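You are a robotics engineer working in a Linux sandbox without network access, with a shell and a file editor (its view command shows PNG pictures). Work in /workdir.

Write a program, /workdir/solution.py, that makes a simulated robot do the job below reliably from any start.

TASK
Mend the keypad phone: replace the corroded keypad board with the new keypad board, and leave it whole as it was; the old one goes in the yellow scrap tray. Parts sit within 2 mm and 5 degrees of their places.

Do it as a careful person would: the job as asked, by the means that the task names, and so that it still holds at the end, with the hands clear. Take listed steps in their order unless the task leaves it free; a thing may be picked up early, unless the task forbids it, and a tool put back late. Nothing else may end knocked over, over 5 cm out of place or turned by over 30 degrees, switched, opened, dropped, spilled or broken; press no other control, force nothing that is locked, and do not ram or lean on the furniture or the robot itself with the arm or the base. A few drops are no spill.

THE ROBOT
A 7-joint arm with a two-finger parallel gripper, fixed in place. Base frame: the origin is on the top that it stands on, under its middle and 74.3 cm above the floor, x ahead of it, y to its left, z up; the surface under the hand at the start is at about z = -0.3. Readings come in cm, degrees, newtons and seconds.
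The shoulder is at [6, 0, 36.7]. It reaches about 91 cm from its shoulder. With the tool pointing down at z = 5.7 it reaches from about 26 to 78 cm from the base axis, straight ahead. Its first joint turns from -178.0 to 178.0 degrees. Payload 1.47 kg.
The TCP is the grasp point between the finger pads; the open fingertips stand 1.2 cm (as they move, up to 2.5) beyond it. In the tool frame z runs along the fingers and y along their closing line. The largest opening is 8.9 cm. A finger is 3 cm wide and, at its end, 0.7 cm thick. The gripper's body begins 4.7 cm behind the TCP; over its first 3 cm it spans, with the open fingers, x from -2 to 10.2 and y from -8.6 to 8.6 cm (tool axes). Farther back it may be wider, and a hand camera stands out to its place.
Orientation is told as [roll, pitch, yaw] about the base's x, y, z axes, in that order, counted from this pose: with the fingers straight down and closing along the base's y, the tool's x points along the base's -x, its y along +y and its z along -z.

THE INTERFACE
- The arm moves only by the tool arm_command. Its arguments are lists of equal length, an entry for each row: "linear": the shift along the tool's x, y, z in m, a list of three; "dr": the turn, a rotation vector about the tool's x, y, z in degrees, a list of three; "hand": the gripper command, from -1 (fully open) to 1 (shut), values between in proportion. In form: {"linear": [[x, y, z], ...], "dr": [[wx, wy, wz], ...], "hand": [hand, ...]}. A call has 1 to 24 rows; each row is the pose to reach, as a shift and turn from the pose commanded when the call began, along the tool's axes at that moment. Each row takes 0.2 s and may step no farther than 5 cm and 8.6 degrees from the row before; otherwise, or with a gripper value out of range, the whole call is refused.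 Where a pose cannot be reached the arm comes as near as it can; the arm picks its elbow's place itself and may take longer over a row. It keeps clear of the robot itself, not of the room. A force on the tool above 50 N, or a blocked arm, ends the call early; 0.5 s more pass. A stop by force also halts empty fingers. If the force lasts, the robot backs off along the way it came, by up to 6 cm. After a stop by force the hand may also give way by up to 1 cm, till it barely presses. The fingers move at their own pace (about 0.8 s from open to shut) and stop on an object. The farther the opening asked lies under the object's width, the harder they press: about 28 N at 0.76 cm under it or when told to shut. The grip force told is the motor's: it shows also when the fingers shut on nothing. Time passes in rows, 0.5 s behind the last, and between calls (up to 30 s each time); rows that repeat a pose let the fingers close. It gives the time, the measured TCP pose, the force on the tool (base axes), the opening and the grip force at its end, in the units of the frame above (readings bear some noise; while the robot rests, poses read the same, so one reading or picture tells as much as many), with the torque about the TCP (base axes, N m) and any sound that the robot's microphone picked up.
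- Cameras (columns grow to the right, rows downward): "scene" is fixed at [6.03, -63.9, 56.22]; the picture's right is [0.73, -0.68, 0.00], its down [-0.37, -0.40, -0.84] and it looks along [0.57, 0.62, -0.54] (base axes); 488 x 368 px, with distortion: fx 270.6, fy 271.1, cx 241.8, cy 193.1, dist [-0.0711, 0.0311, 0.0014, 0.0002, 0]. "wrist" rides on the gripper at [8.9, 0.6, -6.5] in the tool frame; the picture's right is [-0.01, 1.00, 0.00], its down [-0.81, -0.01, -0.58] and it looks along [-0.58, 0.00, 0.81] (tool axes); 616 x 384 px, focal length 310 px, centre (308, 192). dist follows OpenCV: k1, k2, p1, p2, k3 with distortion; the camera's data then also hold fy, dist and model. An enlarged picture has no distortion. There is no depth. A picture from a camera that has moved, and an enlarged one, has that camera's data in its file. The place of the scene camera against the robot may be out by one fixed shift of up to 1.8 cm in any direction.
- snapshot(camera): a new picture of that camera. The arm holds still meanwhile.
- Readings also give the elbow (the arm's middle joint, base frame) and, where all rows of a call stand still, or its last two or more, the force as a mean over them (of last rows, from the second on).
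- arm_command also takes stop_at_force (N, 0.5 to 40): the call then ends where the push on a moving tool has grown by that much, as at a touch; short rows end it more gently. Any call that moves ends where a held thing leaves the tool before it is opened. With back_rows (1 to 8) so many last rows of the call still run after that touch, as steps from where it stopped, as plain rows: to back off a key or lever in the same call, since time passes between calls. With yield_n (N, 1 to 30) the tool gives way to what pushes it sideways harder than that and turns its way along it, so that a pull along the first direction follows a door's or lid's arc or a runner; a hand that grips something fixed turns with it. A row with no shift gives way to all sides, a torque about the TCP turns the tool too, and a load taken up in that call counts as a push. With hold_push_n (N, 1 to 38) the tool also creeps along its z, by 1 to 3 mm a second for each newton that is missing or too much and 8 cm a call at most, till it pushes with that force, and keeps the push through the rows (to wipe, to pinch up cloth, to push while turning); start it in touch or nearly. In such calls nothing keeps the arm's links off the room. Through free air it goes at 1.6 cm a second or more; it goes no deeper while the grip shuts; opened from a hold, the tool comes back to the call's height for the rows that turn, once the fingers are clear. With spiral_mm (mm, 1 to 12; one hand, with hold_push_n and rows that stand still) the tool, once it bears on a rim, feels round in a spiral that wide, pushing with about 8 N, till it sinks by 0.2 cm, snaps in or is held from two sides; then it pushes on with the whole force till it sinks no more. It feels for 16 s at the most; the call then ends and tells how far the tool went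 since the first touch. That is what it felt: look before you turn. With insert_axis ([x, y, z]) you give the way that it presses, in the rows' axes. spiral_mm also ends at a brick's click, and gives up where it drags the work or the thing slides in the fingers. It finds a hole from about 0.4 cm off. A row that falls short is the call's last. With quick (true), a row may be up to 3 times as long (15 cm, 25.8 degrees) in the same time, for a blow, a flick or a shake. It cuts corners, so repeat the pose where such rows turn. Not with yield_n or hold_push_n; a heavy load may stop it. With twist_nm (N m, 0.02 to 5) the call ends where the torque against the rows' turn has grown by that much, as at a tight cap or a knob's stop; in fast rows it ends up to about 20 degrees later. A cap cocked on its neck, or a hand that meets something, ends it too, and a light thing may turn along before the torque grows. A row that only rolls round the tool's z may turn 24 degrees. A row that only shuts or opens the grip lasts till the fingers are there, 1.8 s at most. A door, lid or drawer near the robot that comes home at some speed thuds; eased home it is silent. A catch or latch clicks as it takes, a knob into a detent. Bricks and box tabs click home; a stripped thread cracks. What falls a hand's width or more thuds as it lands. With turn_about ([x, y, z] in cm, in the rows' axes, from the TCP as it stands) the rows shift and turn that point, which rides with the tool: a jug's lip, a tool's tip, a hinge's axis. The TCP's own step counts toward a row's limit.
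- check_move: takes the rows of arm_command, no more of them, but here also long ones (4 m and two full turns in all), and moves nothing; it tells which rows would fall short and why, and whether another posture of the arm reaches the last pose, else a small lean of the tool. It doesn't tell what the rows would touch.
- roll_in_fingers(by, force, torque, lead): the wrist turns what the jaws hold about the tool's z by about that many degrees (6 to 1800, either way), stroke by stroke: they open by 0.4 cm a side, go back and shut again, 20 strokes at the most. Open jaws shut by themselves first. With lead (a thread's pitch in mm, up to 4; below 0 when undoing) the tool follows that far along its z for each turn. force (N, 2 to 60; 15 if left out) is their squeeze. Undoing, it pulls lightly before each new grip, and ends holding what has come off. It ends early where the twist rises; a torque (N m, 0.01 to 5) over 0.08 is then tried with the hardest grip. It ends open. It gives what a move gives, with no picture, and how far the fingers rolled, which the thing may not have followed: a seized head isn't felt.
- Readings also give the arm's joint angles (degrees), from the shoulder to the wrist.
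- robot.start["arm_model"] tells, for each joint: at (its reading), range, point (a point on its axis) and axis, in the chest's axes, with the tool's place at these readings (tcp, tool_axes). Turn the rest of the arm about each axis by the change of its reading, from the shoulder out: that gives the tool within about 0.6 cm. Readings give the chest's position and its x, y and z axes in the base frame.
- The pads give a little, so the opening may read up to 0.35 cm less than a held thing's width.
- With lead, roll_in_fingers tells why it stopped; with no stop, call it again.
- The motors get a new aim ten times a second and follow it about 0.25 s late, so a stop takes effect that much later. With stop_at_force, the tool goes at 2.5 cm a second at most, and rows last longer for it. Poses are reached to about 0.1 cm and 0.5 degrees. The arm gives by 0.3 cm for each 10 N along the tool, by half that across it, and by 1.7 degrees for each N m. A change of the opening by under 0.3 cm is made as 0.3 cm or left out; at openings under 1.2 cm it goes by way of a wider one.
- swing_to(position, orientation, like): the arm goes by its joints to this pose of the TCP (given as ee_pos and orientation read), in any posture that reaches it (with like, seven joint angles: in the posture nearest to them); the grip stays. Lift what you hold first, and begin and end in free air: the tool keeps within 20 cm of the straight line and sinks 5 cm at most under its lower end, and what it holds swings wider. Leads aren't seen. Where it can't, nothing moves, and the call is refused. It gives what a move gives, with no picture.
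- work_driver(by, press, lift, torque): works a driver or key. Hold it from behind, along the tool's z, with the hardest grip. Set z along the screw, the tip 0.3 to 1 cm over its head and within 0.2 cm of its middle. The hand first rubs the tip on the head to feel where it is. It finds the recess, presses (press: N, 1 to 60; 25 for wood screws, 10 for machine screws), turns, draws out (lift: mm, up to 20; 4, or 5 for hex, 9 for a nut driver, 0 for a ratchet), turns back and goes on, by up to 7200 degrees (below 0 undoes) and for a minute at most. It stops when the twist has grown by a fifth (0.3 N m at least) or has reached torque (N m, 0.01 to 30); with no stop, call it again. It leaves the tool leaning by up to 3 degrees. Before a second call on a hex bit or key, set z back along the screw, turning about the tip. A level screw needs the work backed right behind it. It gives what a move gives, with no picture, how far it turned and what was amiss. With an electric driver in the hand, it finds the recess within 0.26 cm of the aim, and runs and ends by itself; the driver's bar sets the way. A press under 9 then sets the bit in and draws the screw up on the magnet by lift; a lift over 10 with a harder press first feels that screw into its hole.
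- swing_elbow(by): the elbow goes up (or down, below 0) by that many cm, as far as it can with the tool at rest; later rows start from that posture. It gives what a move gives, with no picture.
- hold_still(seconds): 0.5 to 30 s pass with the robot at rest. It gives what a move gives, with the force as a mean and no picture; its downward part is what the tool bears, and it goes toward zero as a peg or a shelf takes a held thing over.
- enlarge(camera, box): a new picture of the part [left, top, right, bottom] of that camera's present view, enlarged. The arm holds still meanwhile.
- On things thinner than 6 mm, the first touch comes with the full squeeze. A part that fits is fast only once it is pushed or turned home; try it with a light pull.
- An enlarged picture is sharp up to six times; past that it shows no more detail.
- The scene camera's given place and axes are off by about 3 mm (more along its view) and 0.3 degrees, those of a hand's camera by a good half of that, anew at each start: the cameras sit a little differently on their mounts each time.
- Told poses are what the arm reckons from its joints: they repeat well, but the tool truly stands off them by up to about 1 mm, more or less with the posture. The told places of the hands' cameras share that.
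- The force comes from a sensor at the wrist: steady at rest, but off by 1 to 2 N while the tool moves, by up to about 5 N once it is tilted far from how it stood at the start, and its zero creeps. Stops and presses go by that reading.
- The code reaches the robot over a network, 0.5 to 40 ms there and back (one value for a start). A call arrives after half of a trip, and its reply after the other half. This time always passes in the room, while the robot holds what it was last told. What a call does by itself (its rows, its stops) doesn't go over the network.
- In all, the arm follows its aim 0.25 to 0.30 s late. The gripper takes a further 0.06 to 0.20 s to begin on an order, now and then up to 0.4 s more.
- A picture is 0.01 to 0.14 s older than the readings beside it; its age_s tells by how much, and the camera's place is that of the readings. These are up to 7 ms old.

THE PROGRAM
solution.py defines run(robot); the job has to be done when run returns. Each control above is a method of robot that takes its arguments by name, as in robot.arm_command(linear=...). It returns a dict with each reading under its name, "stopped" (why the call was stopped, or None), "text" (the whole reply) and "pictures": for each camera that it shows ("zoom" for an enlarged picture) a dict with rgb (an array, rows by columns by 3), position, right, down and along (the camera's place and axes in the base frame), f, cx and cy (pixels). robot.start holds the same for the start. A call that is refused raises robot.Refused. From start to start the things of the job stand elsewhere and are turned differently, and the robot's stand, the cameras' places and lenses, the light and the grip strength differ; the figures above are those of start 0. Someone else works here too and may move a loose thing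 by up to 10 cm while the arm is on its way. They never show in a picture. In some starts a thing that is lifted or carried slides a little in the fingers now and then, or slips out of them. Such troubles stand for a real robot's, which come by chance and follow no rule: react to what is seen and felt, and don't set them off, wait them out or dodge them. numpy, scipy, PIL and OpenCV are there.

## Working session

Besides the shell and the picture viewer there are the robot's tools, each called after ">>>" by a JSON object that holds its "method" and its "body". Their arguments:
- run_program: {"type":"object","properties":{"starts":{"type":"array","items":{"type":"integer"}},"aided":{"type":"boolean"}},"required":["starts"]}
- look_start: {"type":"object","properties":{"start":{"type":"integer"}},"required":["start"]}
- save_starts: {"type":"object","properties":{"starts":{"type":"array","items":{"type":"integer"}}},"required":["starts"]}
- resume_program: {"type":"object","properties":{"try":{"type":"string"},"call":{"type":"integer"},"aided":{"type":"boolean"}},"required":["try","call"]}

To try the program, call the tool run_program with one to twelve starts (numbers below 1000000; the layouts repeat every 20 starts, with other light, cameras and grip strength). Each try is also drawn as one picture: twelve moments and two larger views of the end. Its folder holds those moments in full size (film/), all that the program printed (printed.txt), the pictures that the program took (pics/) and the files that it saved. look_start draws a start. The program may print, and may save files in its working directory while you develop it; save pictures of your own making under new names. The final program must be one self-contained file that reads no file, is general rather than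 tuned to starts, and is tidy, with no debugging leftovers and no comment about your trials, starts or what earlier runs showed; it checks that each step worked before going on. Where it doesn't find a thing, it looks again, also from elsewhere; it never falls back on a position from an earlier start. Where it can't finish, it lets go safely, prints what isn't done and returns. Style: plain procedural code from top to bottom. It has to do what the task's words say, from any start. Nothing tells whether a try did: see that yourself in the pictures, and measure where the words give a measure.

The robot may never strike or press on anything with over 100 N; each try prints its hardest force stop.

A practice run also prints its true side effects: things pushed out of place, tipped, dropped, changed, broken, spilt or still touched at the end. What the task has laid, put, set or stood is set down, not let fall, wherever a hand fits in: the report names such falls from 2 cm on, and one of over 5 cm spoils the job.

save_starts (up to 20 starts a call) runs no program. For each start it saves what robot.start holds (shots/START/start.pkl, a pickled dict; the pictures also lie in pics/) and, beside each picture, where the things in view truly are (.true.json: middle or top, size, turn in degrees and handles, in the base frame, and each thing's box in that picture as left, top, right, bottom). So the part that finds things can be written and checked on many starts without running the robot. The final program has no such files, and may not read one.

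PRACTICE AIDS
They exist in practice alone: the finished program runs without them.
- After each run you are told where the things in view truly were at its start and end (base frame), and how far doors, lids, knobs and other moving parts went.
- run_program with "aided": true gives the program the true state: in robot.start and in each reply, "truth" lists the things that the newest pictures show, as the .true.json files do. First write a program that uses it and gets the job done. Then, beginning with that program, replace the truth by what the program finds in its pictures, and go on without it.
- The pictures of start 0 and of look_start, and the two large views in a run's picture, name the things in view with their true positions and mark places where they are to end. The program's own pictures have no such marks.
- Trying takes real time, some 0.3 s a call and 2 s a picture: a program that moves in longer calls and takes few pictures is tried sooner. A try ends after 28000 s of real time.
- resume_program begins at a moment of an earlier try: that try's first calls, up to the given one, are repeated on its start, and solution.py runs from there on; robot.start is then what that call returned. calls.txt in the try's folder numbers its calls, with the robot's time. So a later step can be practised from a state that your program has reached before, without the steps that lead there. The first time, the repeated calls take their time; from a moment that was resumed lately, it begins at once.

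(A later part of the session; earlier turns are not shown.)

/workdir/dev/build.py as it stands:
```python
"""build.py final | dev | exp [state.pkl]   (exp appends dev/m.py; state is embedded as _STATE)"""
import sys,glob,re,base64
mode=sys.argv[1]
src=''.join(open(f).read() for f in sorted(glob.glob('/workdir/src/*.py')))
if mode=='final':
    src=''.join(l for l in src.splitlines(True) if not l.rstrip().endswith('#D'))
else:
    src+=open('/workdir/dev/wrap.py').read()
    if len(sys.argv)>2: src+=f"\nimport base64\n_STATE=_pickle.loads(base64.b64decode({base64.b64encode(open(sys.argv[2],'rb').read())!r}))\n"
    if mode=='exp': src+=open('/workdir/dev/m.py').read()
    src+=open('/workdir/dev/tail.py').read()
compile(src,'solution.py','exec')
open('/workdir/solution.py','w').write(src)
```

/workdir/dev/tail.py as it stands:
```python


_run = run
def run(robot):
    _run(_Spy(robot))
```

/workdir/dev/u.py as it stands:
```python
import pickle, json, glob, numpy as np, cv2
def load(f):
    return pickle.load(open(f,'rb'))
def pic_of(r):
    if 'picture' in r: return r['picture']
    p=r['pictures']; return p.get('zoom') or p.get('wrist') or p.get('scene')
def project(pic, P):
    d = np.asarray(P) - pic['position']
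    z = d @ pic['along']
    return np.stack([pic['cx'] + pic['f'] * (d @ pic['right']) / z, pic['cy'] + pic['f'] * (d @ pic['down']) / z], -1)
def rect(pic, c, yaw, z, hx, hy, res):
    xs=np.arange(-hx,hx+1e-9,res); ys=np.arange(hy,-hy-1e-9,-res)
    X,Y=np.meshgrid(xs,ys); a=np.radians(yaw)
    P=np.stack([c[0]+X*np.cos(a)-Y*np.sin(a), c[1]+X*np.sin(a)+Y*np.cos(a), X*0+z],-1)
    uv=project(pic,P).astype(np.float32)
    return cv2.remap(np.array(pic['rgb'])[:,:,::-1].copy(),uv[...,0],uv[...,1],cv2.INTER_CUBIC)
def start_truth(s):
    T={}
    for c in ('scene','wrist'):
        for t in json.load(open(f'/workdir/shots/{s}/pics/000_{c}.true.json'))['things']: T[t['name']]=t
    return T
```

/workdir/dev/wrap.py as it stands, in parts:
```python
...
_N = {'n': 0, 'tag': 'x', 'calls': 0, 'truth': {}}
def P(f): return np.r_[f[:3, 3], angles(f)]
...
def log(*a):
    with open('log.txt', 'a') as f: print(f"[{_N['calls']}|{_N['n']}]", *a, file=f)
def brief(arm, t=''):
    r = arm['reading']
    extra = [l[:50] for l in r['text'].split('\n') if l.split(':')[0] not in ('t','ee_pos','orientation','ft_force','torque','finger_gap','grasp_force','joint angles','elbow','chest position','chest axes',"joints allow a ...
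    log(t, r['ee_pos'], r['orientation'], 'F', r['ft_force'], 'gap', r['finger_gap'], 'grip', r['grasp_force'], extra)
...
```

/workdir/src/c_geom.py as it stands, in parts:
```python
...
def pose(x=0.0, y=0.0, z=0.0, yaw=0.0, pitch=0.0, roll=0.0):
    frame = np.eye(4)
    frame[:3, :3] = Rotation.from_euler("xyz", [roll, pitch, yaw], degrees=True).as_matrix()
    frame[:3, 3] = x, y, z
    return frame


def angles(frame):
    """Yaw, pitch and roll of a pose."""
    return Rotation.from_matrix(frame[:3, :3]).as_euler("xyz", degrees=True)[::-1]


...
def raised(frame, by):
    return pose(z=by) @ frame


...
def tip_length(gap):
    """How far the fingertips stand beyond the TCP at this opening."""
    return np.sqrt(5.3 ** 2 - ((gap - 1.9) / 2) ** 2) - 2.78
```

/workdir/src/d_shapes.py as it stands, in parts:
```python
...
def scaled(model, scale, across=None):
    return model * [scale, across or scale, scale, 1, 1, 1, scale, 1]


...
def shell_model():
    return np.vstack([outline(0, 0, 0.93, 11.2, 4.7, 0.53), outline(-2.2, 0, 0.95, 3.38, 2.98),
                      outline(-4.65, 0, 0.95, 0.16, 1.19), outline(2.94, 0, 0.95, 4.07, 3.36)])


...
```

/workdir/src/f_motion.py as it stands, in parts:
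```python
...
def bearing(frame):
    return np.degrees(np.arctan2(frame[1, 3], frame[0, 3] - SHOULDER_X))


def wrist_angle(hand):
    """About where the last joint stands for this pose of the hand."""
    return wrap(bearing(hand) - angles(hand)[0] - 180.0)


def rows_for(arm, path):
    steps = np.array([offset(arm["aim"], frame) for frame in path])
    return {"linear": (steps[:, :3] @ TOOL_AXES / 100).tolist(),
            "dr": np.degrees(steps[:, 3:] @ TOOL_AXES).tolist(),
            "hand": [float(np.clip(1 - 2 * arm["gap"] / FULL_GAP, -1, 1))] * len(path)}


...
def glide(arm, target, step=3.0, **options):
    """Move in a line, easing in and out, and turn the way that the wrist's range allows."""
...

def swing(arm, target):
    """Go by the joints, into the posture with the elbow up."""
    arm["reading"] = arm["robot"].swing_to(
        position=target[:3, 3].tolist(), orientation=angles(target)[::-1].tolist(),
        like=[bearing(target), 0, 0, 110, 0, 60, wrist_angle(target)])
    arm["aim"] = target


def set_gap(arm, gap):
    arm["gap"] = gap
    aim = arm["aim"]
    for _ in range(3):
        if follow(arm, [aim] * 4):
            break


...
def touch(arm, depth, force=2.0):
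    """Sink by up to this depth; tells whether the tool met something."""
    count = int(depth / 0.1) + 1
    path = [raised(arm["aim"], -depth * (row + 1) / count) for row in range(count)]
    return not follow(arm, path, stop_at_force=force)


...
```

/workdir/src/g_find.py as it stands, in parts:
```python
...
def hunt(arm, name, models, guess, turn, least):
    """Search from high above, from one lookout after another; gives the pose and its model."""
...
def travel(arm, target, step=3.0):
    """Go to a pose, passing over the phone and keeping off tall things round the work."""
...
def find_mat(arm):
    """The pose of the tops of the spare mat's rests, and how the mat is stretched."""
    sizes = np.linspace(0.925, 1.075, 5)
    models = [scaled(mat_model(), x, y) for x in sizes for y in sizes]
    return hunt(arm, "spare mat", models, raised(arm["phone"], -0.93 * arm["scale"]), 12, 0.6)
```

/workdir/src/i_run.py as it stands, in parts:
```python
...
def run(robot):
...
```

```bash
cd /workdir; cp dev/m.py dev/m_steep.py; python - <<'E'
import json,glob
print(json.load(open(glob.glob('/workdir/shots/6/pics/*wrist.true.json')[0]))) if False else None
d=json.load(open(sorted(glob.glob('/workdir/shots/6/**/*.true.json',recursive=True))[0]))
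d=d.get('things',d) if isinstance(d,dict) else d
for t in d:
    if 'shell' in t['name']: print(t)
E
cat > dev/m.py <<'E'

def mend(arm):
    sizes = [scaled(shell_model(), size) for size in np.linspace(0.91, 1.09, 7)]
    arm["phone"], model = hunt(arm, "phone", sizes, pose(z=1.8), 180, 0.78)
    seat = arm['phone'] @ pose(2.75, 0, .42); W = 3.8
    turn = min(pose(), pose(yaw=180), key=lambda t: abs(wrist_angle(seat @ t)))
    travel(arm, raised(seat @ turn, 8))
    log('PH', P(arm['phone'])[:4], 'turn', angles(turn)[0], 'wrist', wrist_angle(seat @ turn))
    for x in (0, -4.75):
      for pitch in (60, 50, 40):
        hand = seat @ pose(x, 0, .1) @ turn @ pose(pitch=pitch) @ pose(-1.5, 0, tip_length(W))
        r = arm['robot'].check_move(**rows_for(arm, [raised(hand, 5), hand]))
        log('CM', x, pitch, {k: v for k, v in r.items() if k not in ('pictures', 'truth')})
    hand = seat @ pose(0, 0, .1) @ turn @ pose(pitch=60) @ pose(-1.5, 0, tip_length(W))
    ok = glide(arm, raised(hand, 6)); ok2 = glide(arm, raised(hand, 3)); brief(arm, f'LEAN {ok} {ok2}'); log(arm['reading']['joint angles'], arm['reading']['elbow'])
E
python - <<'E'
import re
p='/workdir/src/f_motion.py'; s=open(p).read()
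old=s[s.index('def swing'):s.index('def set_gap')]
new='''def swing(arm, target):
    """Go by the joints, into the posture with the elbow up; in a line where that is refused."""
    try:
        arm["reading"] = arm["robot"].swing_to(
            position=target[:3, 3].tolist(), orientation=angles(target)[::-1].tolist(),
            like=[bearing(target), 0, 0, 110, 0, 60, wrist_angle(target)])
        arm["aim"] = target
    except arm["robot"].Refused:
        log('SWING REFUSED') #D
        glide(arm, target)


'''
open(p,'w').write(s.replace(old,new))
E
python dev/build.py exp
```

```text
{'name': 'red front shell', 'centre': [40.6, 8.3, 2.1], 'size': [10.8, 4.5, 0.9], 'yaw': -140.0, 'tilt': 0, 'foot_top_z': [1.6, 2.5], 'box': [350, 176, 379, 196]}
```

>>> {"method": "run_program", "body": {"starts": [6,9,2,1,3,5,10,11], "aided": true}}

```text
start 6: the program ran to its end; ended at 24 s after 20 calls; force stops 0; side effects: none; picture: runs/039_start6/film.png
truly, at the start (base frame, cm): new keypad board middle [26.8, -6.6, 1.1], turned -139.0 degrees; rubber keymat middle [38.6, 6.6, 2.4], turned -140.0 degrees; red front shell middle [40.6, 8.3, 2.1], turned -140.0 degrees; yellow scrap tray top [25.9, 10.2, 0.0], turned -137.0 degrees; yellow scrap tray middle [25.9, 10.2, 0.7], turned -137.0 degrees; spare parts mat middle [55.7, 19.9, 0.2], turned -140.0 degrees; circuit board mat middle [29.1, -9.2, 0.2], turned -139.0 degrees; selfie camera middle [62.6, 33.9, 1.0], turned -140.0 degrees; camera bezel middle [66.1, 29.3, 0.9], turned -140.0 degrees
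truly, at the end (base frame, cm): new keypad board middle [26.8, -6.6, 1.1], turned -139.0 degrees; rubber keymat middle [38.6, 6.6, 2.4], turned -140.0 degrees; red front shell middle [40.6, 8.3, 2.1], turned -140.0 degrees; yellow scrap tray top [25.9, 10.2, 0.0], turned -137.0 degrees; yellow scrap tray middle [25.9, 10.2, 0.7], turned -137.0 degrees; circuit board mat middle [29.1, -9.2, 0.2], turned -139.0 degrees; keypad phone leaflet middle [59.8, -10.9, 13.7], turned -140.0 degrees; spare parts mat middle [55.7, 19.9, 0.2], turned -140.0 degrees; camera bezel middle [66.1, 29.3, 0.9], turned -140.0 degrees; copper heat plate middle [70.1, 24.1, 0.8], turned -140.0 degrees
The phone is mended and the corroded board is in the scrap tray.

start 9: the program ran to its end; ended at 23 s after 20 calls; force stops 0; side effects: none; picture: runs/039_start9/film.png
truly, at the start (base frame, cm): new keypad board middle [32.2, -7.2, 1.4], turned -137.0 degrees; rubber keymat middle [41.2, 6.9, 2.9], turned -137.0 degrees; red front shell middle [43.2, 8.8, 2.6], turned -137.0 degrees; yellow scrap tray top [24.6, 10.4, 0.4], turned -156.0 degrees; yellow scrap tray middle [24.6, 10.4, 1.1], turned -156.0 degrees; spare parts mat middle [57.7, 21.2, 0.6], turned -137.0 degrees; circuit board mat middle [34.6, -9.7, 0.5], turned -137.0 degrees; keypad phone leaflet middle [59.8, -12.7, 13.9], turned -135.0 degrees; camera bezel middle [67.6, 31.2, 1.3], turned -137.0 degrees
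truly, at the end (base frame, cm): new keypad board middle [32.2, -7.2, 1.4], turned -137.0 degrees; rubber keymat middle [41.2, 6.9, 2.9], turned -137.0 degrees; red front shell middle [43.2, 8.8, 2.6], turned -137.0 degrees; yellow scrap tray top [24.6, 10.4, 0.4], turned -156.0 degrees; yellow scrap tray middle [24.6, 10.4, 1.1], turned -156.0 degrees; circuit board mat middle [34.6, -9.7, 0.5], turned -137.0 degrees; keypad phone leaflet middle [59.8, -12.7, 13.9], turned -135.0 degrees; spare parts mat middle [57.7, 21.2, 0.6], turned -137.0 degrees; camera bezel middle [67.6, 31.2, 1.3], turned -137.0 degrees; copper heat plate middle [71.9, 26.2, 1.3], turned -137.0 degrees
The phone is mended and the corroded board is in the scrap tray.

start 2: the program ran to its end; ended at 31 s after 22 calls; force stops 0; side effects: none; picture: runs/039_start2/film.png
truly, at the start (base frame, cm): new keypad board middle [31.5, -3.5, 1.1], turned -141.0 degrees; rubber keymat middle [42.3, 10.9, 2.7], turned -138.0 degrees; red front shell middle [44.5, 12.9, 2.3], turned -138.0 degrees; yellow scrap tray top [22.1, 6.6, 0.0], turned -116.0 degrees; keypad phone leaflet middle [62.1, -6.6, 12.8], turned -139.0 degrees; circuit board mat middle [33.8, -6.4, 0.2], turned -141.0 degrees
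truly, at the end (base frame, cm): new keypad board middle [31.5, -3.5, 1.1], turned -141.0 degrees; rubber keymat middle [42.3, 10.9, 2.7], turned -138.0 degrees; red front shell middle [44.5, 12.9, 2.3], turned -138.0 degrees; yellow scrap tray top [22.1, 6.6, 0.0], turned -116.0 degrees; circuit board mat middle [33.8, -6.4, 0.2], turned -141.0 degrees; yellow scrap tray middle [22.1, 6.6, 0.8], turned -116.0 degrees; keypad phone leaflet middle [62.1, -6.6, 12.8], turned -139.0 degrees; spare parts mat middle [59.3, 24.7, 0.2], turned -138.0 degrees; camera bezel middle [69.6, 34.4, 0.9], turned -138.0 degrees; copper heat plate middle [73.8, 29.2, 0.8], turned -138.0 degrees
The phone is mended and the corroded board is in the scrap tray.

start 1: the program ran to its end; ended at 23 s after 20 calls; force stops 0; side effects: none; picture: runs/039_start1/film.png
truly, at the start (base frame, cm): new keypad board middle [42.1, 1.3, 1.2], turned -133.0 degrees; rubber keymat middle [50.7, 17.9, 2.7], turned -128.0 degrees; red front shell middle [52.4, 20.2, 2.4], turned -128.0 degrees; yellow scrap tray top [35.1, 20.5, 0.1], turned -151.0 degrees; yellow scrap tray middle [35.1, 20.5, 0.9], turned -151.0 degrees
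truly, at the end (base frame, cm): new keypad board middle [42.1, 1.3, 1.2], turned -133.0 degrees; rubber keymat middle [50.7, 17.9, 2.7], turned -128.0 degrees; red front shell middle [52.4, 20.2, 2.4], turned -128.0 degrees; yellow scrap tray top [35.1, 20.5, 0.1], turned -151.0 degrees; yellow scrap tray middle [35.1, 20.5, 0.9], turned -151.0 degrees; circuit board mat middle [44.7, -1.2, 0.4], turned -133.0 degrees; keypad phone leaflet middle [72.6, 2.3, 12.5], turned -129.0 degrees; spare parts mat middle [65.0, 34.5, 0.4], turned -128.0 degrees; camera bezel middle [73.4, 45.9, 1.0], turned -128.0 degrees; copper heat plate middle [77.8, 42.1, 1.0], turned -128.0 degrees; selfie camera middle [69.7, 49.3, 1.1], turned -128.0 degrees
The phone is mended and the corroded board is in the scrap tray.

start 3: the program ran to its end; ended at 24 s after 20 calls; force stops 0; side effects: none; picture: runs/039_start3/film.png
truly, at the start (base frame, cm): new keypad board middle [35.0, 3.2, 1.0], turned -128.0 degrees; rubber keymat middle [44.7, 19.8, 2.4], turned -129.0 degrees; red front shell middle [46.4, 21.9, 2.0], turned -129.0 degrees; yellow scrap tray top [26.1, 23.4, -0.1], turned -117.0 degrees; yellow scrap tray middle [26.1, 23.4, 0.6], turned -117.0 degrees; spare parts mat middle [59.1, 36.1, 0.1], turned -129.0 degrees; vibration motor middle [61.1, 55.7, 1.0], turned -129.0 degrees
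truly, at the end (base frame, cm): new keypad board middle [35.0, 3.2, 1.0], turned -128.0 degrees; rubber keymat middle [44.7, 19.8, 2.4], turned -129.0 degrees; red front shell middle [46.4, 21.9, 2.0], turned -129.0 degrees; yellow scrap tray top [26.1, 23.4, -0.1], turned -117.0 degrees; yellow scrap tray middle [26.1, 23.4, 0.6], turned -117.0 degrees; circuit board mat middle [38.0, 0.9, 0.2], turned -128.0 degrees; keypad phone leaflet middle [67.7, 4.7, 13.1], turned -129.0 degrees; spare parts mat middle [59.1, 36.1, 0.1], turned -129.0 degrees; camera bezel middle [67.5, 47.2, 1.0], turned -129.0 degrees; copper heat plate middle [72.1, 43.0, 0.9], turned -129.0 degrees
The phone is mended and the corroded board is in the scrap tray.

start 5: the program ran to its end; ended at 25 s after 22 calls; force stops 0; side effects: none; picture: runs/039_start5/film.png
truly, at the start (base frame, cm): new keypad board middle [36.7, 3.0, 1.2], turned -132.0 degrees; rubber keymat middle [47.5, 17.8, 2.4], turned -134.0 degrees; red front shell middle [49.3, 19.6, 2.1], turned -134.0 degrees; yellow scrap tray top [29.6, 29.8, 0.1], turned -161.0 degrees; yellow scrap tray middle [29.6, 29.8, 0.8], turned -161.0 degrees
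truly, at the end (base frame, cm): new keypad board middle [36.7, 3.0, 1.2], turned -132.0 degrees; rubber keymat middle [47.5, 17.8, 2.4], turned -134.0 degrees; red front shell middle [49.3, 19.6, 2.1], turned -134.0 degrees; yellow scrap tray top [29.6, 29.8, 0.1], turned -161.0 degrees; circuit board mat middle [39.5, 0.5, 0.4], turned -132.0 degrees; keypad phone leaflet middle [70.3, 2.1, 13.8], turned -135.0 degrees; yellow scrap tray middle [29.6, 29.8, 0.8], turned -161.0 degrees; spare parts mat middle [63.3, 32.5, 0.4], turned -134.0 degrees; camera bezel middle [72.6, 42.7, 1.0], turned -134.0 degrees; copper heat plate middle [77.0, 38.0, 1.0], turned -134.0 degrees
The phone is mended and the corroded board is in the scrap tray.

start 10: the program ran to its end; ended at 26 s after 22 calls; force stops 0; side effects: none; picture: runs/039_start10/film.png
truly, at the start (base frame, cm): new keypad board middle [32.6, 2.7, 0.7], turned -127.0 degrees; rubber keymat middle [41.6, 17.3, 1.9], turned -130.0 degrees; red front shell middle [43.2, 19.3, 1.6], turned -130.0 degrees; yellow scrap tray top [20.7, 18.7, -0.4], turned -162.0 degrees; circuit board mat middle [35.5, 0.5, -0.1], turned -127.0 degrees; yellow scrap tray middle [20.7, 18.7, 0.3], turned -162.0 degrees; keypad phone leaflet middle [63.5, 2.7, 12.1], turned -129.0 degrees; spare parts mat middle [56.1, 33.3, -0.2], turned -130.0 degrees
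truly, at the end (base frame, cm): new keypad board middle [32.6, 2.7, 0.7], turned -127.0 degrees; rubber keymat middle [41.6, 17.3, 1.9], turned -130.0 degrees; red front shell middle [43.2, 19.3, 1.6], turned -130.0 degrees; yellow scrap tray top [20.7, 18.7, -0.4], turned -162.0 degrees; circuit board mat middle [35.5, 0.5, -0.1], turned -127.0 degrees; keypad phone leaflet middle [63.5, 2.7, 12.1], turned -129.0 degrees; yellow scrap tray middle [20.7, 18.7, 0.3], turned -162.0 degrees; spare parts mat middle [56.1, 33.3, -0.2], turned -130.0 degrees; camera bezel middle [64.7, 44.3, 0.6], turned -130.0 degrees; copper heat plate middle [69.0, 40.3, 0.6], turned -130.0 degrees
The phone is mended and the corroded board is in the scrap tray.

start 11: the program ran to its end; ended at 25 s after 20 calls; force stops 0; side effects: none; picture: runs/039_start11/film.png
truly, at the start (base frame, cm): new keypad board middle [36.2, -2.9, 1.3], turned -141.0 degrees; rubber keymat middle [46.6, 13.1, 2.9], turned -134.0 degrees; red front shell middle [48.6, 15.1, 2.6], turned -134.0 degrees; yellow scrap tray top [32.9, 20.3, 0.3], turned -136.0 degrees; spare parts mat middle [62.5, 28.1, 0.5], turned -134.0 degrees; yellow scrap tray middle [32.9, 20.3, 1.1], turned -136.0 degrees; keypad phone leaflet middle [74.0, 1.8, 14.0], turned -136.0 degrees; selfie camera middle [68.2, 42.6, 1.3], turned -134.0 degrees; camera bezel middle [72.0, 38.6, 1.2], turned -134.0 degrees; circuit board mat middle [38.3, -5.5, 0.5], turned -141.0 degrees; copper heat plate middle [76.4, 33.9, 1.2], turned -134.0 degrees; vibration motor middle [66.1, 47.8, 1.3], turned -134.0 degrees; small camera module middle [71.8, 46.3, 1.3], turned -134.0 degrees; narrow cover plate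 middle [79.7, 37.4, 1.2], turned -134.0 degrees; small parts mat middle [76.0, 42.1, 0.5], turned -134.0 degrees; earpiece speaker middle [70.0, 51.8, 1.3], turned -134.0 degrees
truly, at the end (base frame, cm): new keypad board middle [36.2, -2.9, 1.3], turned -141.0 degrees; rubber keymat middle [46.6, 13.1, 2.9], turned -134.0 degrees; red front shell middle [48.6, 15.1, 2.6], turned -134.0 degrees; yellow scrap tray top [32.9, 20.3, 0.3], turned -136.0 degrees; yellow scrap tray middle [32.9, 20.3, 1.1], turned -136.0 degrees; circuit board mat middle [38.3, -5.5, 0.5], turned -141.0 degrees; spare parts mat middle [62.5, 28.1, 0.5], turned -134.0 degrees; keypad phone leaflet middle [74.0, 1.8, 14.0], turned -136.0 degrees; camera bezel middle [72.0, 38.6, 1.2], turned -134.0 degrees; copper heat plate middle [76.4, 33.9, 1.2], turned -134.0 degrees; selfie camera middle [68.2, 42.6, 1.3], turned -134.0 degrees
The phone is mended and the corroded board is in the scrap tray.
```

```bash
cd /workdir; cat runs/039_start6/log.txt | cut -c1-420; for r in 9 2 1 3 5 10 11; do echo == $r; grep -E 'PH|SWING|LEAN|CM 0 60|^\[[0-9|]*\] \[' runs/039_start$r/log.txt | cut -c1-200; done
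```

```text
[8|3] hunt phone 0.72 0.93 [  40.34     8.475    1.8   -140.   ]
[11|3] PH [  40.34     8.475    1.8   -140.   ] turn 0.0 wrist -28.245247438288885
[12|3] CM 0 60 {'stopped': None, 'text': 'every row is in reach', 'every row is in reach': ''}
[13|3] CM 0 50 {'stopped': None, 'text': 'every row is in reach', 'every row is in reach': ''}
[14|3] CM 0 40 {'stopped': None, 'text': 'every row is in reach', 'every row is in reach': ''}
[15|3] CM -4.75 60 {'stopped': None, 'text': 'every row is in reach', 'every row is in reach': ''}
[16|3] CM -4.75 50 {'stopped': None, 'text': 'every row is in reach', 'every row is in reach': ''}
[17|3] CM -4.75 40 {'stopped': None, 'text': 'every row is in reach', 'every row is in reach': ''}
[19|3] LEAN True True [37.17, 5.86, 7.82] [-0.4, 60.1, -140.2] F [-0.2, 0.2, 0.2] gap 8.88 grip 0.0 []
[19|3] [29.8, 30.3, -39.4, 167.0, 130.8, 81.3, -175.2] [23.49, 6.2, 60.01]
== 9
[11|3] PH [  43.426    8.865    1.8   -136.667] turn 0.0 wrist -32.19084819432683
[12|3] CM 0 60 {'stopped': None, 'text': 'every row is in reach', 'every row is in reach': ''}
[19|3] LEAN True True [40.46, 5.98, 7.84] [0.1, 59.9, -136.8] F [1.1, 2.2, 0.2] gap 8.88 grip 0.0 []
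[19|3] [18.8, 27.6, -30.2, 160.3, 125.9, 73.5, -175.2] [23.5, 3.2, 60.59]
== 2
[3|1] SWING REFUSED
[12|3] PH [  44.427   12.928    1.8   -138.   ] turn 0.0 wrist -25.05113322252194
[13|3] CM 0 60 {'stopped': None, 'text': 'every row is in reach', 'every row is in reach': ''}
[20|3] LEAN True True [41.35, 10.23, 7.81] [-0.2, 60.1, -138.2] F [-0.6, 0.5, 0.5] gap 8.88 grip 0.0 []
[20|3] [-84.4, 84.7, 44.6, 165.2, -15.7, -41.7, -100.2] [12.5, -29.01, 35.71]
== 1
[11|3] PH [  52.736   20.046    1.8   -128.667] turn 0.0 wrist -29.651468131472114
[12|3] CM 0 60 {'stopped': None, 'text': 'every row is in reach', 'every row is in reach': ''}
[19|3] LEAN True True [50.18, 16.89, 7.83] [0.3, 59.8, -128.5] F [-0.2, 0.2, 0.0] gap 8.88 grip 0.1 []
[19|3] [-54.7, 72.9, 45.2, 146.1, -29.3, -36.8, -65.5] [25.91, -21.61, 41.81]
== 3
[11|3] PH [  46.119   21.969    1.8   -129.   ] turn 0.0 wrist -23.678594026697255
[12|3] CM 0 60 {'stopped': None, 'text': 'every row is in reach', 'every row is in reach': ''}
[19|3] LEAN True True [43.49, 18.78, 7.83] [0.0, 59.8, -129.1] F [2.5, -0.8, 3.0] gap 8.88 grip 0.0 []
[19|3] [-49.1, 72.5, 39.8, 155.5, -29.1, -50.8, -67.2] [27.59, -19.93, 41.7]
== 5
[13|4] PH [  49.022   19.474    1.8   -134.333] turn 0.0 wrist -22.59450060037574
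[14|4] CM 0 60 {'stopped': None, 'text': 'every row is in reach', 'every row is in reach': ''}
[21|4] LEAN True True [46.09, 16.53, 7.77] [0.0, 60.1, -134.5] F [0.2, -0.2, 0.1] gap 8.89 grip 0.1 []
[21|4] [-48.0, 71.0, 38.6, 152.9, -29.3, -53.4, -61.8] [27.89, -19.4, 42.4]
== 10
[13|4] PH [  43.225   19.567    1.8   -130.   ] turn 0.0 wrist -23.783707590882642
[14|4] CM 0 60 {'stopped': None, 'text': 'every row is in reach', 'every row is in reach': ''}
[21|4] LEAN True True [40.55, 16.46, 7.84] [-0.6, 60.1, -130.6] F [-0.9, 0.9, 1.5] gap 8.89 grip 0.1 []
[21|4] [-63.1, 78.4, 40.7, 162.0, -26.4, -47.8, -82.1] [22.4, -24.7, 38.7]
== 11
[11|3] PH [  48.601   15.045    1.8   -134.333] turn 0.0 wrist -27.845138795402704
[12|3] CM 0 60 {'stopped': None, 'text': 'every row is in reach', 'every row is in reach': ''}
[19|3] LEAN True True [45.7, 12.15, 7.79] [0.1, 59.9, -134.4] F [-0.4, 0.1, 0.8] gap 8.88 grip 0.1 []
[19|3] [-70.9, 78.1, 46.0, 156.9, -22.4, -39.5, -82.8] [19.2, -26.6, 39.22]
```

```bash
cd /workdir; ls runs/039_start2/film runs/039_start2/pics | head -40; python - <<'E'
import cv2,glob,numpy as np
ims=[]
for s in (2,6,3,10):
    f=sorted(glob.glob(f'/workdir/runs/039_start{s}/film/*'))
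    ims.append(cv2.resize(cv2.imread(f[-3]),(640,480)))
cv2.imwrite('/workdir/dev/pics/m.png',np.vstack([np.hstack(ims[:2]),np.hstack(ims[2:])]))
E
```

```text
runs/039_start2/film:
00_0s.png
01_0s.png
02_8s.png
03_8s.png
04_14s.png
05_14s.png
06_19s.png
07_19s.png
08_27s.png
09_27s.png
10_31s.png
11_31s.png

runs/039_start2/pics:
000_scene.json
000_scene.png
000_wrist.json
000_wrist.png
002_wrist.json
002_wrist.png
010_wrist.json
010_wrist.png
012_zoom.json
012_zoom.png
```

View /workdir/dev/pics/m.png

```text
The path /workdir/dev/pics/m.png does not exist. Please provide a valid path.
```

```bash
cd /workdir; ls -d pics dev/pics 2>/dev/null; cat dev/pm.py; cat dev/v.py; cat > dev/film.py <<'E'
"""film.py idx run..."""
import cv2,glob,numpy as np,sys
ims=[]
for s in sys.argv[2:]:
    f=sorted(glob.glob(f'/workdir/runs/{s}/film/*'))
    for i in sys.argv[1].split(','):
        im=cv2.imread(f[int(i)]); ims.append(cv2.resize(im,(700,int(700*im.shape[0]/im.shape[1]))))
if len(ims)%2: ims.append(ims[0]*0)
cv2.imwrite('/workdir/pics/m.png',np.vstack([np.hstack(ims[i:i+2]) for i in range(0,len(ims),2)]))
E
python dev/film.py -3 039_start2 039_start6 039_start3 039_start10
```

```text
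pics
import sys,cv2,numpy as np,glob
from u import *
R,cols,sc=sys.argv[1],int(sys.argv[2]),float(sys.argv[3])
fs=[f for p in sys.argv[4:] for f in sorted(glob.glob(f'/workdir/runs/{R}*/*{p}.pkl'))]
w,h=int(616*sc),int(384*sc)
M=np.zeros(((len(fs)+cols-1)//cols*h,cols*w,3),np.uint8)
for k,f in enumerate(fs):
    i=cv2.resize(np.array(pic_of(load(f))['rgb'])[:,:,::-1],(w,h),interpolation=cv2.INTER_CUBIC if sc>1 else cv2.INTER_AREA)
    cv2.putText(i,f.split('/')[-1][:-4],(3,14),0,0.5,(255,0,255),1)
    M[k//cols*h:k//cols*h+h,k%cols*w:k%cols*w+w]=i
cv2.imwrite('/workdir/pics/m.png',M)
import sys; sys.path.insert(0,'/workdir/dev')
from u import load, pic_of, glob
for f in sorted(glob.glob('/workdir/src/*.py')): exec(compile(open(f).read(),f,'exec'))
np.set_printoptions(precision=3,suppress=True,linewidth=150)
def V(pat, corr=None):
    out=[]
    for f in sorted(glob.glob('/workdir/runs/'+pat+'.pkl')):
        r=load(f); v=make_view(r['picture'],r['hand'],r['gap'],r['mount'] if 'mount' in r else relative(r['hand'],camera_pose(r['picture']))@r['correction']); v['name']=f.split('/')[-1][:-4]; v['r']=r; out.append(v)
    return out
def P(f): return np.r_[f[:3,3],angles(f)]
def draw(view, items, k=2):
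    im=cv2.resize((view['rgb']*(0.6+0.4*view['free'][...,None])+40*(1-view['free'][...,None])).astype(np.uint8)[:,:,::-1],None,fx=k,fy=k,interpolation=cv2.INTER_CUBIC)
    for model,frame in items:
        pts,err,sl,cl=edge_errors(view,model,frame,TIGHT)
        for p,e,c in zip(project(view,apply(frame,pts)),err,cl):
            cv2.circle(im,tuple(np.round((p+.5)*k-.5).astype(int)),1 if k<2 else 2,(255,120,0) if abs(e)<.02 and c>.3 else (255,0,255),-1)
    cv2.putText(im,view.get('name',''),(3,14),0,.5,(255,0,255),1)
    return im
def grid(view, frame, hx, hy, cell, s=1):
    im,_=plan_view(view,frame,max(hx,hy)*s,cell*s); n=len(im)//2; im=im.astype(np.uint8)[:,:,::-1].copy(); o=im.copy()
    for t in np.arange(-20,20,.5):
        k=int(round(n+t/cell)); col=(255,255,0) if t%1==0 else (255,0,255)
        cv2.line(o,(k,0),(k,2*n),col,1); cv2.line(o,(0,k),(2*n,k),col,1)
    im=cv2.addWeighted(im,.7,o,.3,0); a,b=int(hx/cell),int(hy/cell)
    return im[n-b:n+b,n-a:n+a]
def mont(ims,cols,f='/workdir/pics/m.png'):
    h=max(i.shape[0] for i in ims); w=max(i.shape[1] for i in ims); M=np.zeros(((len(ims)+cols-1)//cols*h,cols*w,3),np.uint8)
    for k,i in enumerate(ims): M[k//cols*h:k//cols*h+i.shape[0],k%cols*w:k%cols*w+i.shape[1]]=i
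    cv2.imwrite(f,M)
def refine(groups, fn, par, fixed=(), iters=10, w0=.12, spread=(1,1,1,.2,.2,10)):
    """groups: list of [views, frame, scale]; fn(**par)->model"""
    names=[k for k in par if k not in fixed]; par=dict(par); p0=dict(par); n=len(names)
    st=[g[1] for g in groups]
    for w in np.r_[np.geomspace(w0,TIGHT,iters),TIGHT,TIGHT]:
        M=fn(**par); dM=[fn(**{**par,k:par[k]+1e-7}) for k in names]; rows=[]
        for gi,(vs,f,s) in enumerate(groups):
            for v in vs:
                pts,err,sl,cl=edge_errors(v,scaled(M,s),f,w)
                allp,sh=seen_edges(scaled(M,s),f,v); sh&=sample(v['free'],project(v,apply(f,allp))[None])[0]>.99
                J=np.zeros((len(err),n+6*len(groups)))
                for j,m in enumerate(dM):
                    if m.shape!=M.shape: continue
                    d=(seen_edges(scaled(m,s),f,v)[0]-allp)[sh]/1e-7
                    J[:,j]=((d@f[:3,:3].T)*sl).sum(1)
                J[:,n+6*gi:n+6*gi+6]=pose_slopes(pts,sl,f); rows.append((J,err,cl))
        sp=np.r_[np.full(n,.3),np.tile(np.r_[spread[:3],np.radians(spread[3:])],len(groups))]
        dr=np.r_[[par[k]-p0[k] for k in names],np.concatenate([offset(a,g[1]) for a,g in zip(st,groups)])]
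        step=robust_step(*map(np.concatenate,zip(*rows)),w,dr,sp)
        for j,k in enumerate(names): par[k]+=step[j]
        for gi,g in enumerate(groups): g[1]=g[1]@nudge(step[n+6*gi:n+6*gi+6])
    print(', '.join(f'{k}={v:.3f}' for k,v in par.items()))
    for vs,f,s in groups:
        print(' pose',P(f))
        for v in vs:
            f2,q=fit([v],scaled(fn(**par),s),f,[1,1,.001,.01,.01,10],.06); print('   ',v['name'],P(relative(f,f2))[[0,1,3]],round(q,2))
    return par
log=lambda *a:None
tag=log
```

View /workdir/pics/m.png

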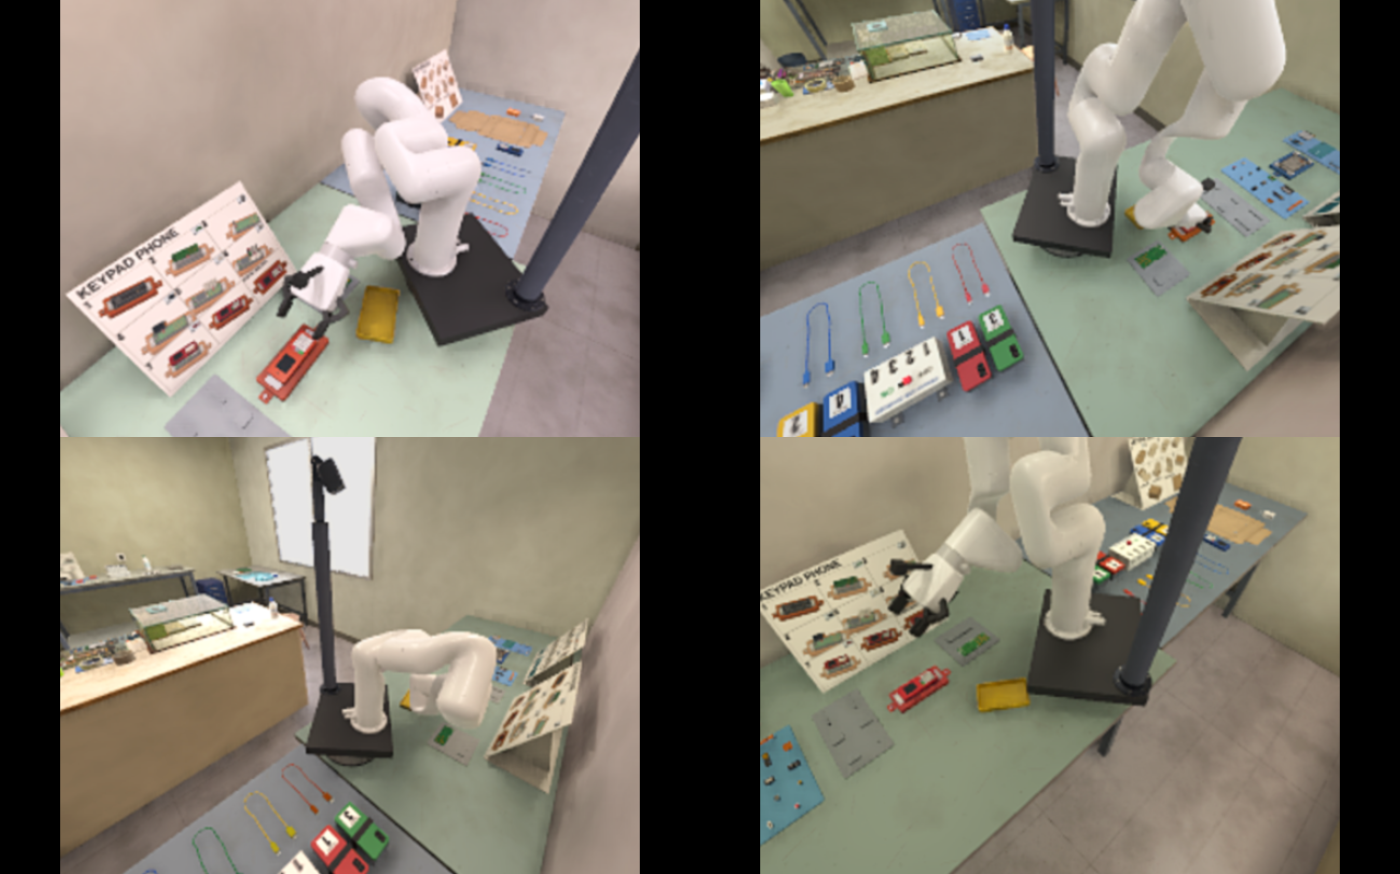

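```bash
cd /workdir; cat > dev/m.py <<'E'

def mend(arm):
    sizes = [scaled(shell_model(), size) for size in np.linspace(0.91, 1.09, 7)]
    arm["phone"], model = hunt(arm, "phone", sizes, pose(z=1.8), 180, 0.78)
    arm['phone'][2, 3] = _N['truth']['red front shell']['foot_top_z'][0]; arm['scale'] = 1
    mat, _ = find_mat(arm)
    seat = arm['phone'] @ pose(2.75, 0, .42); W = 3.8
    turn = min(pose(), pose(yaw=180), key=lambda t: abs(wrist_angle(seat @ t)))
    travel(arm, raised(seat @ turn, 8))
    def J(t): log(t, arm['reading']['joint angles'], arm['reading']['elbow'], arm['reading']['t'], arm['reading']['ft_force'])
    J('first')
    lean = turn @ pose(pitch=60) @ pose(-1.5, 0, tip_length(W))
    rest_ = mat @ pose(3.75, -.33)
    log('rest', P(rest_)[:4], np.hypot(*rest_[:2, 3]))
    glide(arm, raised(seat @ lean, 5)); glide(arm, raised(seat @ lean, 2)); J('lean')
    r = arm['robot'].check_move(**rows_for(arm, [raised(rest_ @ lean, 3), rest_ @ lean]))
    log('CM', r['text'])
    if 'every row' in r['text']:
        glide(arm, raised(rest_ @ lean, 3.4), 1.0); J('over'); log(touch(arm, 3.0, 3)); J('down'); arm['robot'].snapshot(camera='scene')
        glide(arm, raised(rest_ @ lean, 6))
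    glide(arm, raised(seat @ turn, 8)); J('back')
    arm['reading'] = arm['robot'].swing_elbow(by=40); J('elbow'); brief(arm)
E
python dev/build.py exp
```

```text
(no output)
```

>>> {"method": "run_program", "body": {"starts": [0,4,8,15,16,2,6], "aided": true}}

```text
start 0: the program ran to its end; ended at 37 s after 21 calls; force stops 0; side effects: none; picture: runs/040_start0/film.png
truly, at the start (base frame, cm): new keypad board middle [64.6, 26.2, 1.1], turned -6.0 degrees; rubber keymat middle [48.1, 23.6, 2.5], turned -6.0 degrees; red front shell middle [45.3, 23.8, 2.2], turned -6.0 degrees; yellow scrap tray top [52.1, 10.1, 0.1], turned 15.0 degrees; spare parts mat middle [26.5, 26.6, 0.2], turned -6.0 degrees; keypad phone leaflet middle [47.9, 49.7, 13.8], turned -6.0 degrees
truly, at the end (base frame, cm): new keypad board middle [64.6, 26.2, 1.1], turned -6.0 degrees; rubber keymat middle [48.1, 23.6, 2.5], turned -6.0 degrees; red front shell middle [45.3, 23.8, 2.2], turned -6.0 degrees; yellow scrap tray top [52.1, 10.1, 0.1], turned 15.0 degrees; yellow scrap tray middle [52.1, 10.1, 0.8], turned 15.0 degrees; keypad phone leaflet middle [47.9, 49.7, 13.8], turned -6.0 degrees; circuit board mat middle [65.0, 29.5, 0.3], turned -6.0 degrees; spare parts mat middle [26.5, 26.6, 0.2], turned -6.0 degrees; camera bezel middle [12.6, 27.6, 1.0], turned -6.0 degrees; copper heat plate middle [13.4, 33.4, 0.9], turned -6.0 degrees
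The phone is mended and the corroded board is in the scrap tray.

start 4: the program ran to its end; ended at 39 s after 23 calls; force stops 0; side effects: none; picture: runs/040_start4/film.png
truly, at the start (base frame, cm): new keypad board middle [68.7, 28.7, 0.9], turned -1.0 degrees; rubber keymat middle [48.3, 24.7, 2.4], turned -1.0 degrees; red front shell middle [45.6, 24.7, 2.1], turned -1.0 degrees; yellow scrap tray top [60.2, 16.4, 0.0], turned 10.0 degrees; yellow scrap tray middle [60.2, 16.4, 0.6], turned 10.0 degrees
truly, at the end (base frame, cm): new keypad board middle [68.7, 28.7, 0.9], turned -1.0 degrees; rubber keymat middle [48.3, 24.7, 2.4], turned -1.0 degrees; red front shell middle [45.6, 24.7, 2.1], turned -1.0 degrees; yellow scrap tray top [60.2, 16.4, 0.0], turned 10.0 degrees; yellow scrap tray middle [60.2, 16.4, 0.6], turned 10.0 degrees; keypad phone leaflet middle [48.0, 52.2, 12.0], turned -1.0 degrees; circuit board mat middle [68.8, 32.4, 0.2], turned -1.0 degrees; spare parts mat middle [26.7, 26.1, 0.2], turned -1.0 degrees; camera bezel middle [12.2, 25.9, 1.0], turned -1.0 degrees; copper heat plate middle [12.6, 32.4, 0.9], turned -1.0 degrees
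The phone is mended and the corroded board is in the scrap tray.

start 8: the program ran to its end; ended at 37 s after 21 calls; force stops 0; side effects: none; picture: runs/040_start8/film.png
truly, at the start (base frame, cm): new keypad board middle [64.9, 32.1, 1.1], turned 8.0 degrees; rubber keymat middle [47.8, 26.5, 2.5], turned 3.0 degrees; red front shell middle [45.0, 26.4, 2.2], turned 3.0 degrees; yellow scrap tray top [63.7, 10.3, 0.0], turned 19.0 degrees; copper heat plate middle [11.5, 31.7, 0.9], turned 3.0 degrees; camera bezel middle [11.5, 25.4, 0.9], turned 3.0 degrees; link ribbon middle [5.9, 37.1, 1.0], turned 3.0 degrees; spare parts mat middle [25.9, 26.5, 0.2], turned 3.0 degrees; selfie camera middle [11.5, 19.9, 1.0], turned 3.0 degrees; small parts mat middle [6.5, 25.6, 0.2], turned 3.0 degrees; keypad phone leaflet middle [43.6, 53.1, 12.4], turned 2.0 degrees; bare phone chassis middle [-14.0, 23.6, 1.2], turned 3.0 degrees; smartphone leaflet middle [-15.3, 50.9, 12.4], turned 3.0 degrees
truly, at the end (base frame, cm): new keypad board middle [64.9, 32.1, 1.1], turned 8.0 degrees; rubber keymat middle [47.8, 26.5, 2.5], turned 3.0 degrees; red front shell middle [45.0, 26.4, 2.2], turned 3.0 degrees; yellow scrap tray top [63.7, 10.3, 0.0], turned 19.0 degrees; circuit board mat middle [64.5, 35.3, 0.3], turned 8.0 degrees; keypad phone leaflet middle [43.6, 53.1, 12.4], turned 2.0 degrees; spare parts mat middle [25.9, 26.5, 0.2], turned 3.0 degrees; yellow scrap tray middle [63.7, 10.3, 0.7], turned 19.0 degrees; camera bezel middle [11.5, 25.4, 0.9], turned 3.0 degrees; copper heat plate middle [11.5, 31.7, 0.9], turned 3.0 degrees
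The phone is mended and the corroded board is in the scrap tray.

start 15: the program ran to its end; ended at 37 s after 21 calls; force stops 0; side effects: none; picture: runs/040_start15/film.png
truly, at the start (base frame, cm): new keypad board middle [71.1, 22.1, 0.6], turned -3.0 degrees; rubber keymat middle [52.7, 21.5, 2.1], turned -7.0 degrees; red front shell middle [50.0, 21.8, 1.7], turned -7.0 degrees; yellow scrap tray top [69.0, 4.3, -0.4], turned -27.0 degrees
truly, at the end (base frame, cm): new keypad board middle [71.1, 22.1, 0.6], turned -3.0 degrees; rubber keymat middle [52.7, 21.5, 2.1], turned -7.0 degrees; red front shell middle [50.0, 21.8, 1.7], turned -7.0 degrees; yellow scrap tray top [69.0, 4.3, -0.4], turned -27.0 degrees; keypad phone leaflet middle [52.9, 48.4, 12.4], turned -8.0 degrees; circuit board mat middle [71.2, 25.8, -0.2], turned -3.0 degrees; spare parts mat middle [31.3, 25.0, -0.2], turned -7.0 degrees; yellow scrap tray middle [69.0, 4.3, 0.3], turned -27.0 degrees; camera bezel middle [17.5, 26.2, 0.5], turned -7.0 degrees; copper heat plate middle [18.6, 32.4, 0.5], turned -7.0 degrees
The phone is mended and the corroded board is in the scrap tray.

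start 16: the program ran to its end; ended at 56 s after 27 calls; force stops 0; side effects: none; picture: runs/040_start16/film.png
truly, at the start (base frame, cm): new keypad board middle [72.5, -22.7, 0.8], turned -40.0 degrees; rubber keymat middle [60.1, -14.1, 2.2], turned -44.0 degrees; red front shell middle [58.2, -12.3, 1.9], turned -44.0 degrees; yellow scrap tray top [61.2, -33.5, -0.2], turned -42.0 degrees
truly, at the end (base frame, cm): new keypad board middle [72.5, -22.7, 0.8], turned -40.0 degrees; rubber keymat middle [60.1, -14.1, 2.2], turned -44.0 degrees; red front shell middle [58.2, -12.3, 1.9], turned -44.0 degrees; yellow scrap tray top [61.2, -33.5, -0.2], turned -42.0 degrees; circuit board mat middle [74.8, -20.0, 0.0], turned -40.0 degrees; keypad phone leaflet middle [79.5, 4.6, 13.3], turned -45.0 degrees; yellow scrap tray middle [61.2, -33.5, 0.5], turned -42.0 degrees; spare parts mat middle [45.1, 1.5, 0.0], turned -44.0 degrees; camera bezel middle [34.8, 10.8, 0.6], turned -44.0 degrees; copper heat plate middle [39.2, 15.0, 0.6], turned -44.0 degrees; selfie camera middle [30.9, 7.2, 0.7], turned -44.0 degrees
The phone is mended and the corroded board is in the scrap tray.

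start 2: the program ran to its end; ended at 59 s after 29 calls; force stops 0; side effects: none; picture: runs/040_start2/film.png
truly, at the start (base frame, cm): new keypad board middle [31.5, -3.5, 1.1], turned -141.0 degrees; rubber keymat middle [42.3, 10.9, 2.7], turned -138.0 degrees; red front shell middle [44.5, 12.9, 2.3], turned -138.0 degrees; yellow scrap tray top [22.1, 6.6, 0.0], turned -116.0 degrees; keypad phone leaflet middle [62.1, -6.6, 12.8], turned -139.0 degrees; circuit board mat middle [33.8, -6.4, 0.2], turned -141.0 degrees
truly, at the end (base frame, cm): new keypad board middle [31.5, -3.5, 1.1], turned -141.0 degrees; rubber keymat middle [42.3, 10.9, 2.7], turned -138.0 degrees; red front shell middle [44.5, 12.9, 2.3], turned -138.0 degrees; yellow scrap tray top [22.1, 6.6, 0.0], turned -116.0 degrees; keypad phone leaflet middle [62.1, -6.6, 12.8], turned -139.0 degrees; circuit board mat middle [33.8, -6.4, 0.2], turned -141.0 degrees; yellow scrap tray middle [22.1, 6.6, 0.8], turned -116.0 degrees; spare parts mat middle [59.3, 24.7, 0.2], turned -138.0 degrees
The phone is mended and the corroded board is in the scrap tray.

start 6: the program ran to its end; ended at 54 s after 27 calls; force stops 0; side effects: none; picture: runs/040_start6/film.png
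truly, at the start (base frame, cm): new keypad board middle [26.8, -6.6, 1.1], turned -139.0 degrees; rubber keymat middle [38.6, 6.6, 2.4], turned -140.0 degrees; red front shell middle [40.6, 8.3, 2.1], turned -140.0 degrees; yellow scrap tray top [25.9, 10.2, 0.0], turned -137.0 degrees; yellow scrap tray middle [25.9, 10.2, 0.7], turned -137.0 degrees; spare parts mat middle [55.7, 19.9, 0.2], turned -140.0 degrees; circuit board mat middle [29.1, -9.2, 0.2], turned -139.0 degrees; selfie camera middle [62.6, 33.9, 1.0], turned -140.0 degrees; camera bezel middle [66.1, 29.3, 0.9], turned -140.0 degrees
truly, at the end (base frame, cm): new keypad board middle [26.8, -6.6, 1.1], turned -139.0 degrees; rubber keymat middle [38.6, 6.6, 2.4], turned -140.0 degrees; red front shell middle [40.6, 8.3, 2.1], turned -140.0 degrees; yellow scrap tray top [25.9, 10.2, 0.0], turned -137.0 degrees; yellow scrap tray middle [25.9, 10.2, 0.7], turned -137.0 degrees; circuit board mat middle [29.1, -9.2, 0.2], turned -139.0 degrees; keypad phone leaflet middle [59.8, -10.9, 13.7], turned -140.0 degrees; spare parts mat middle [55.7, 19.9, 0.2], turned -140.0 degrees; camera bezel middle [66.1, 29.3, 0.9], turned -140.0 degrees; copper heat plate middle [70.1, 24.1, 0.8], turned -140.0 degrees; selfie camera middle [62.6, 33.9, 1.0], turned -140.0 degrees
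The phone is mended and the corroded board is in the scrap tray.
```

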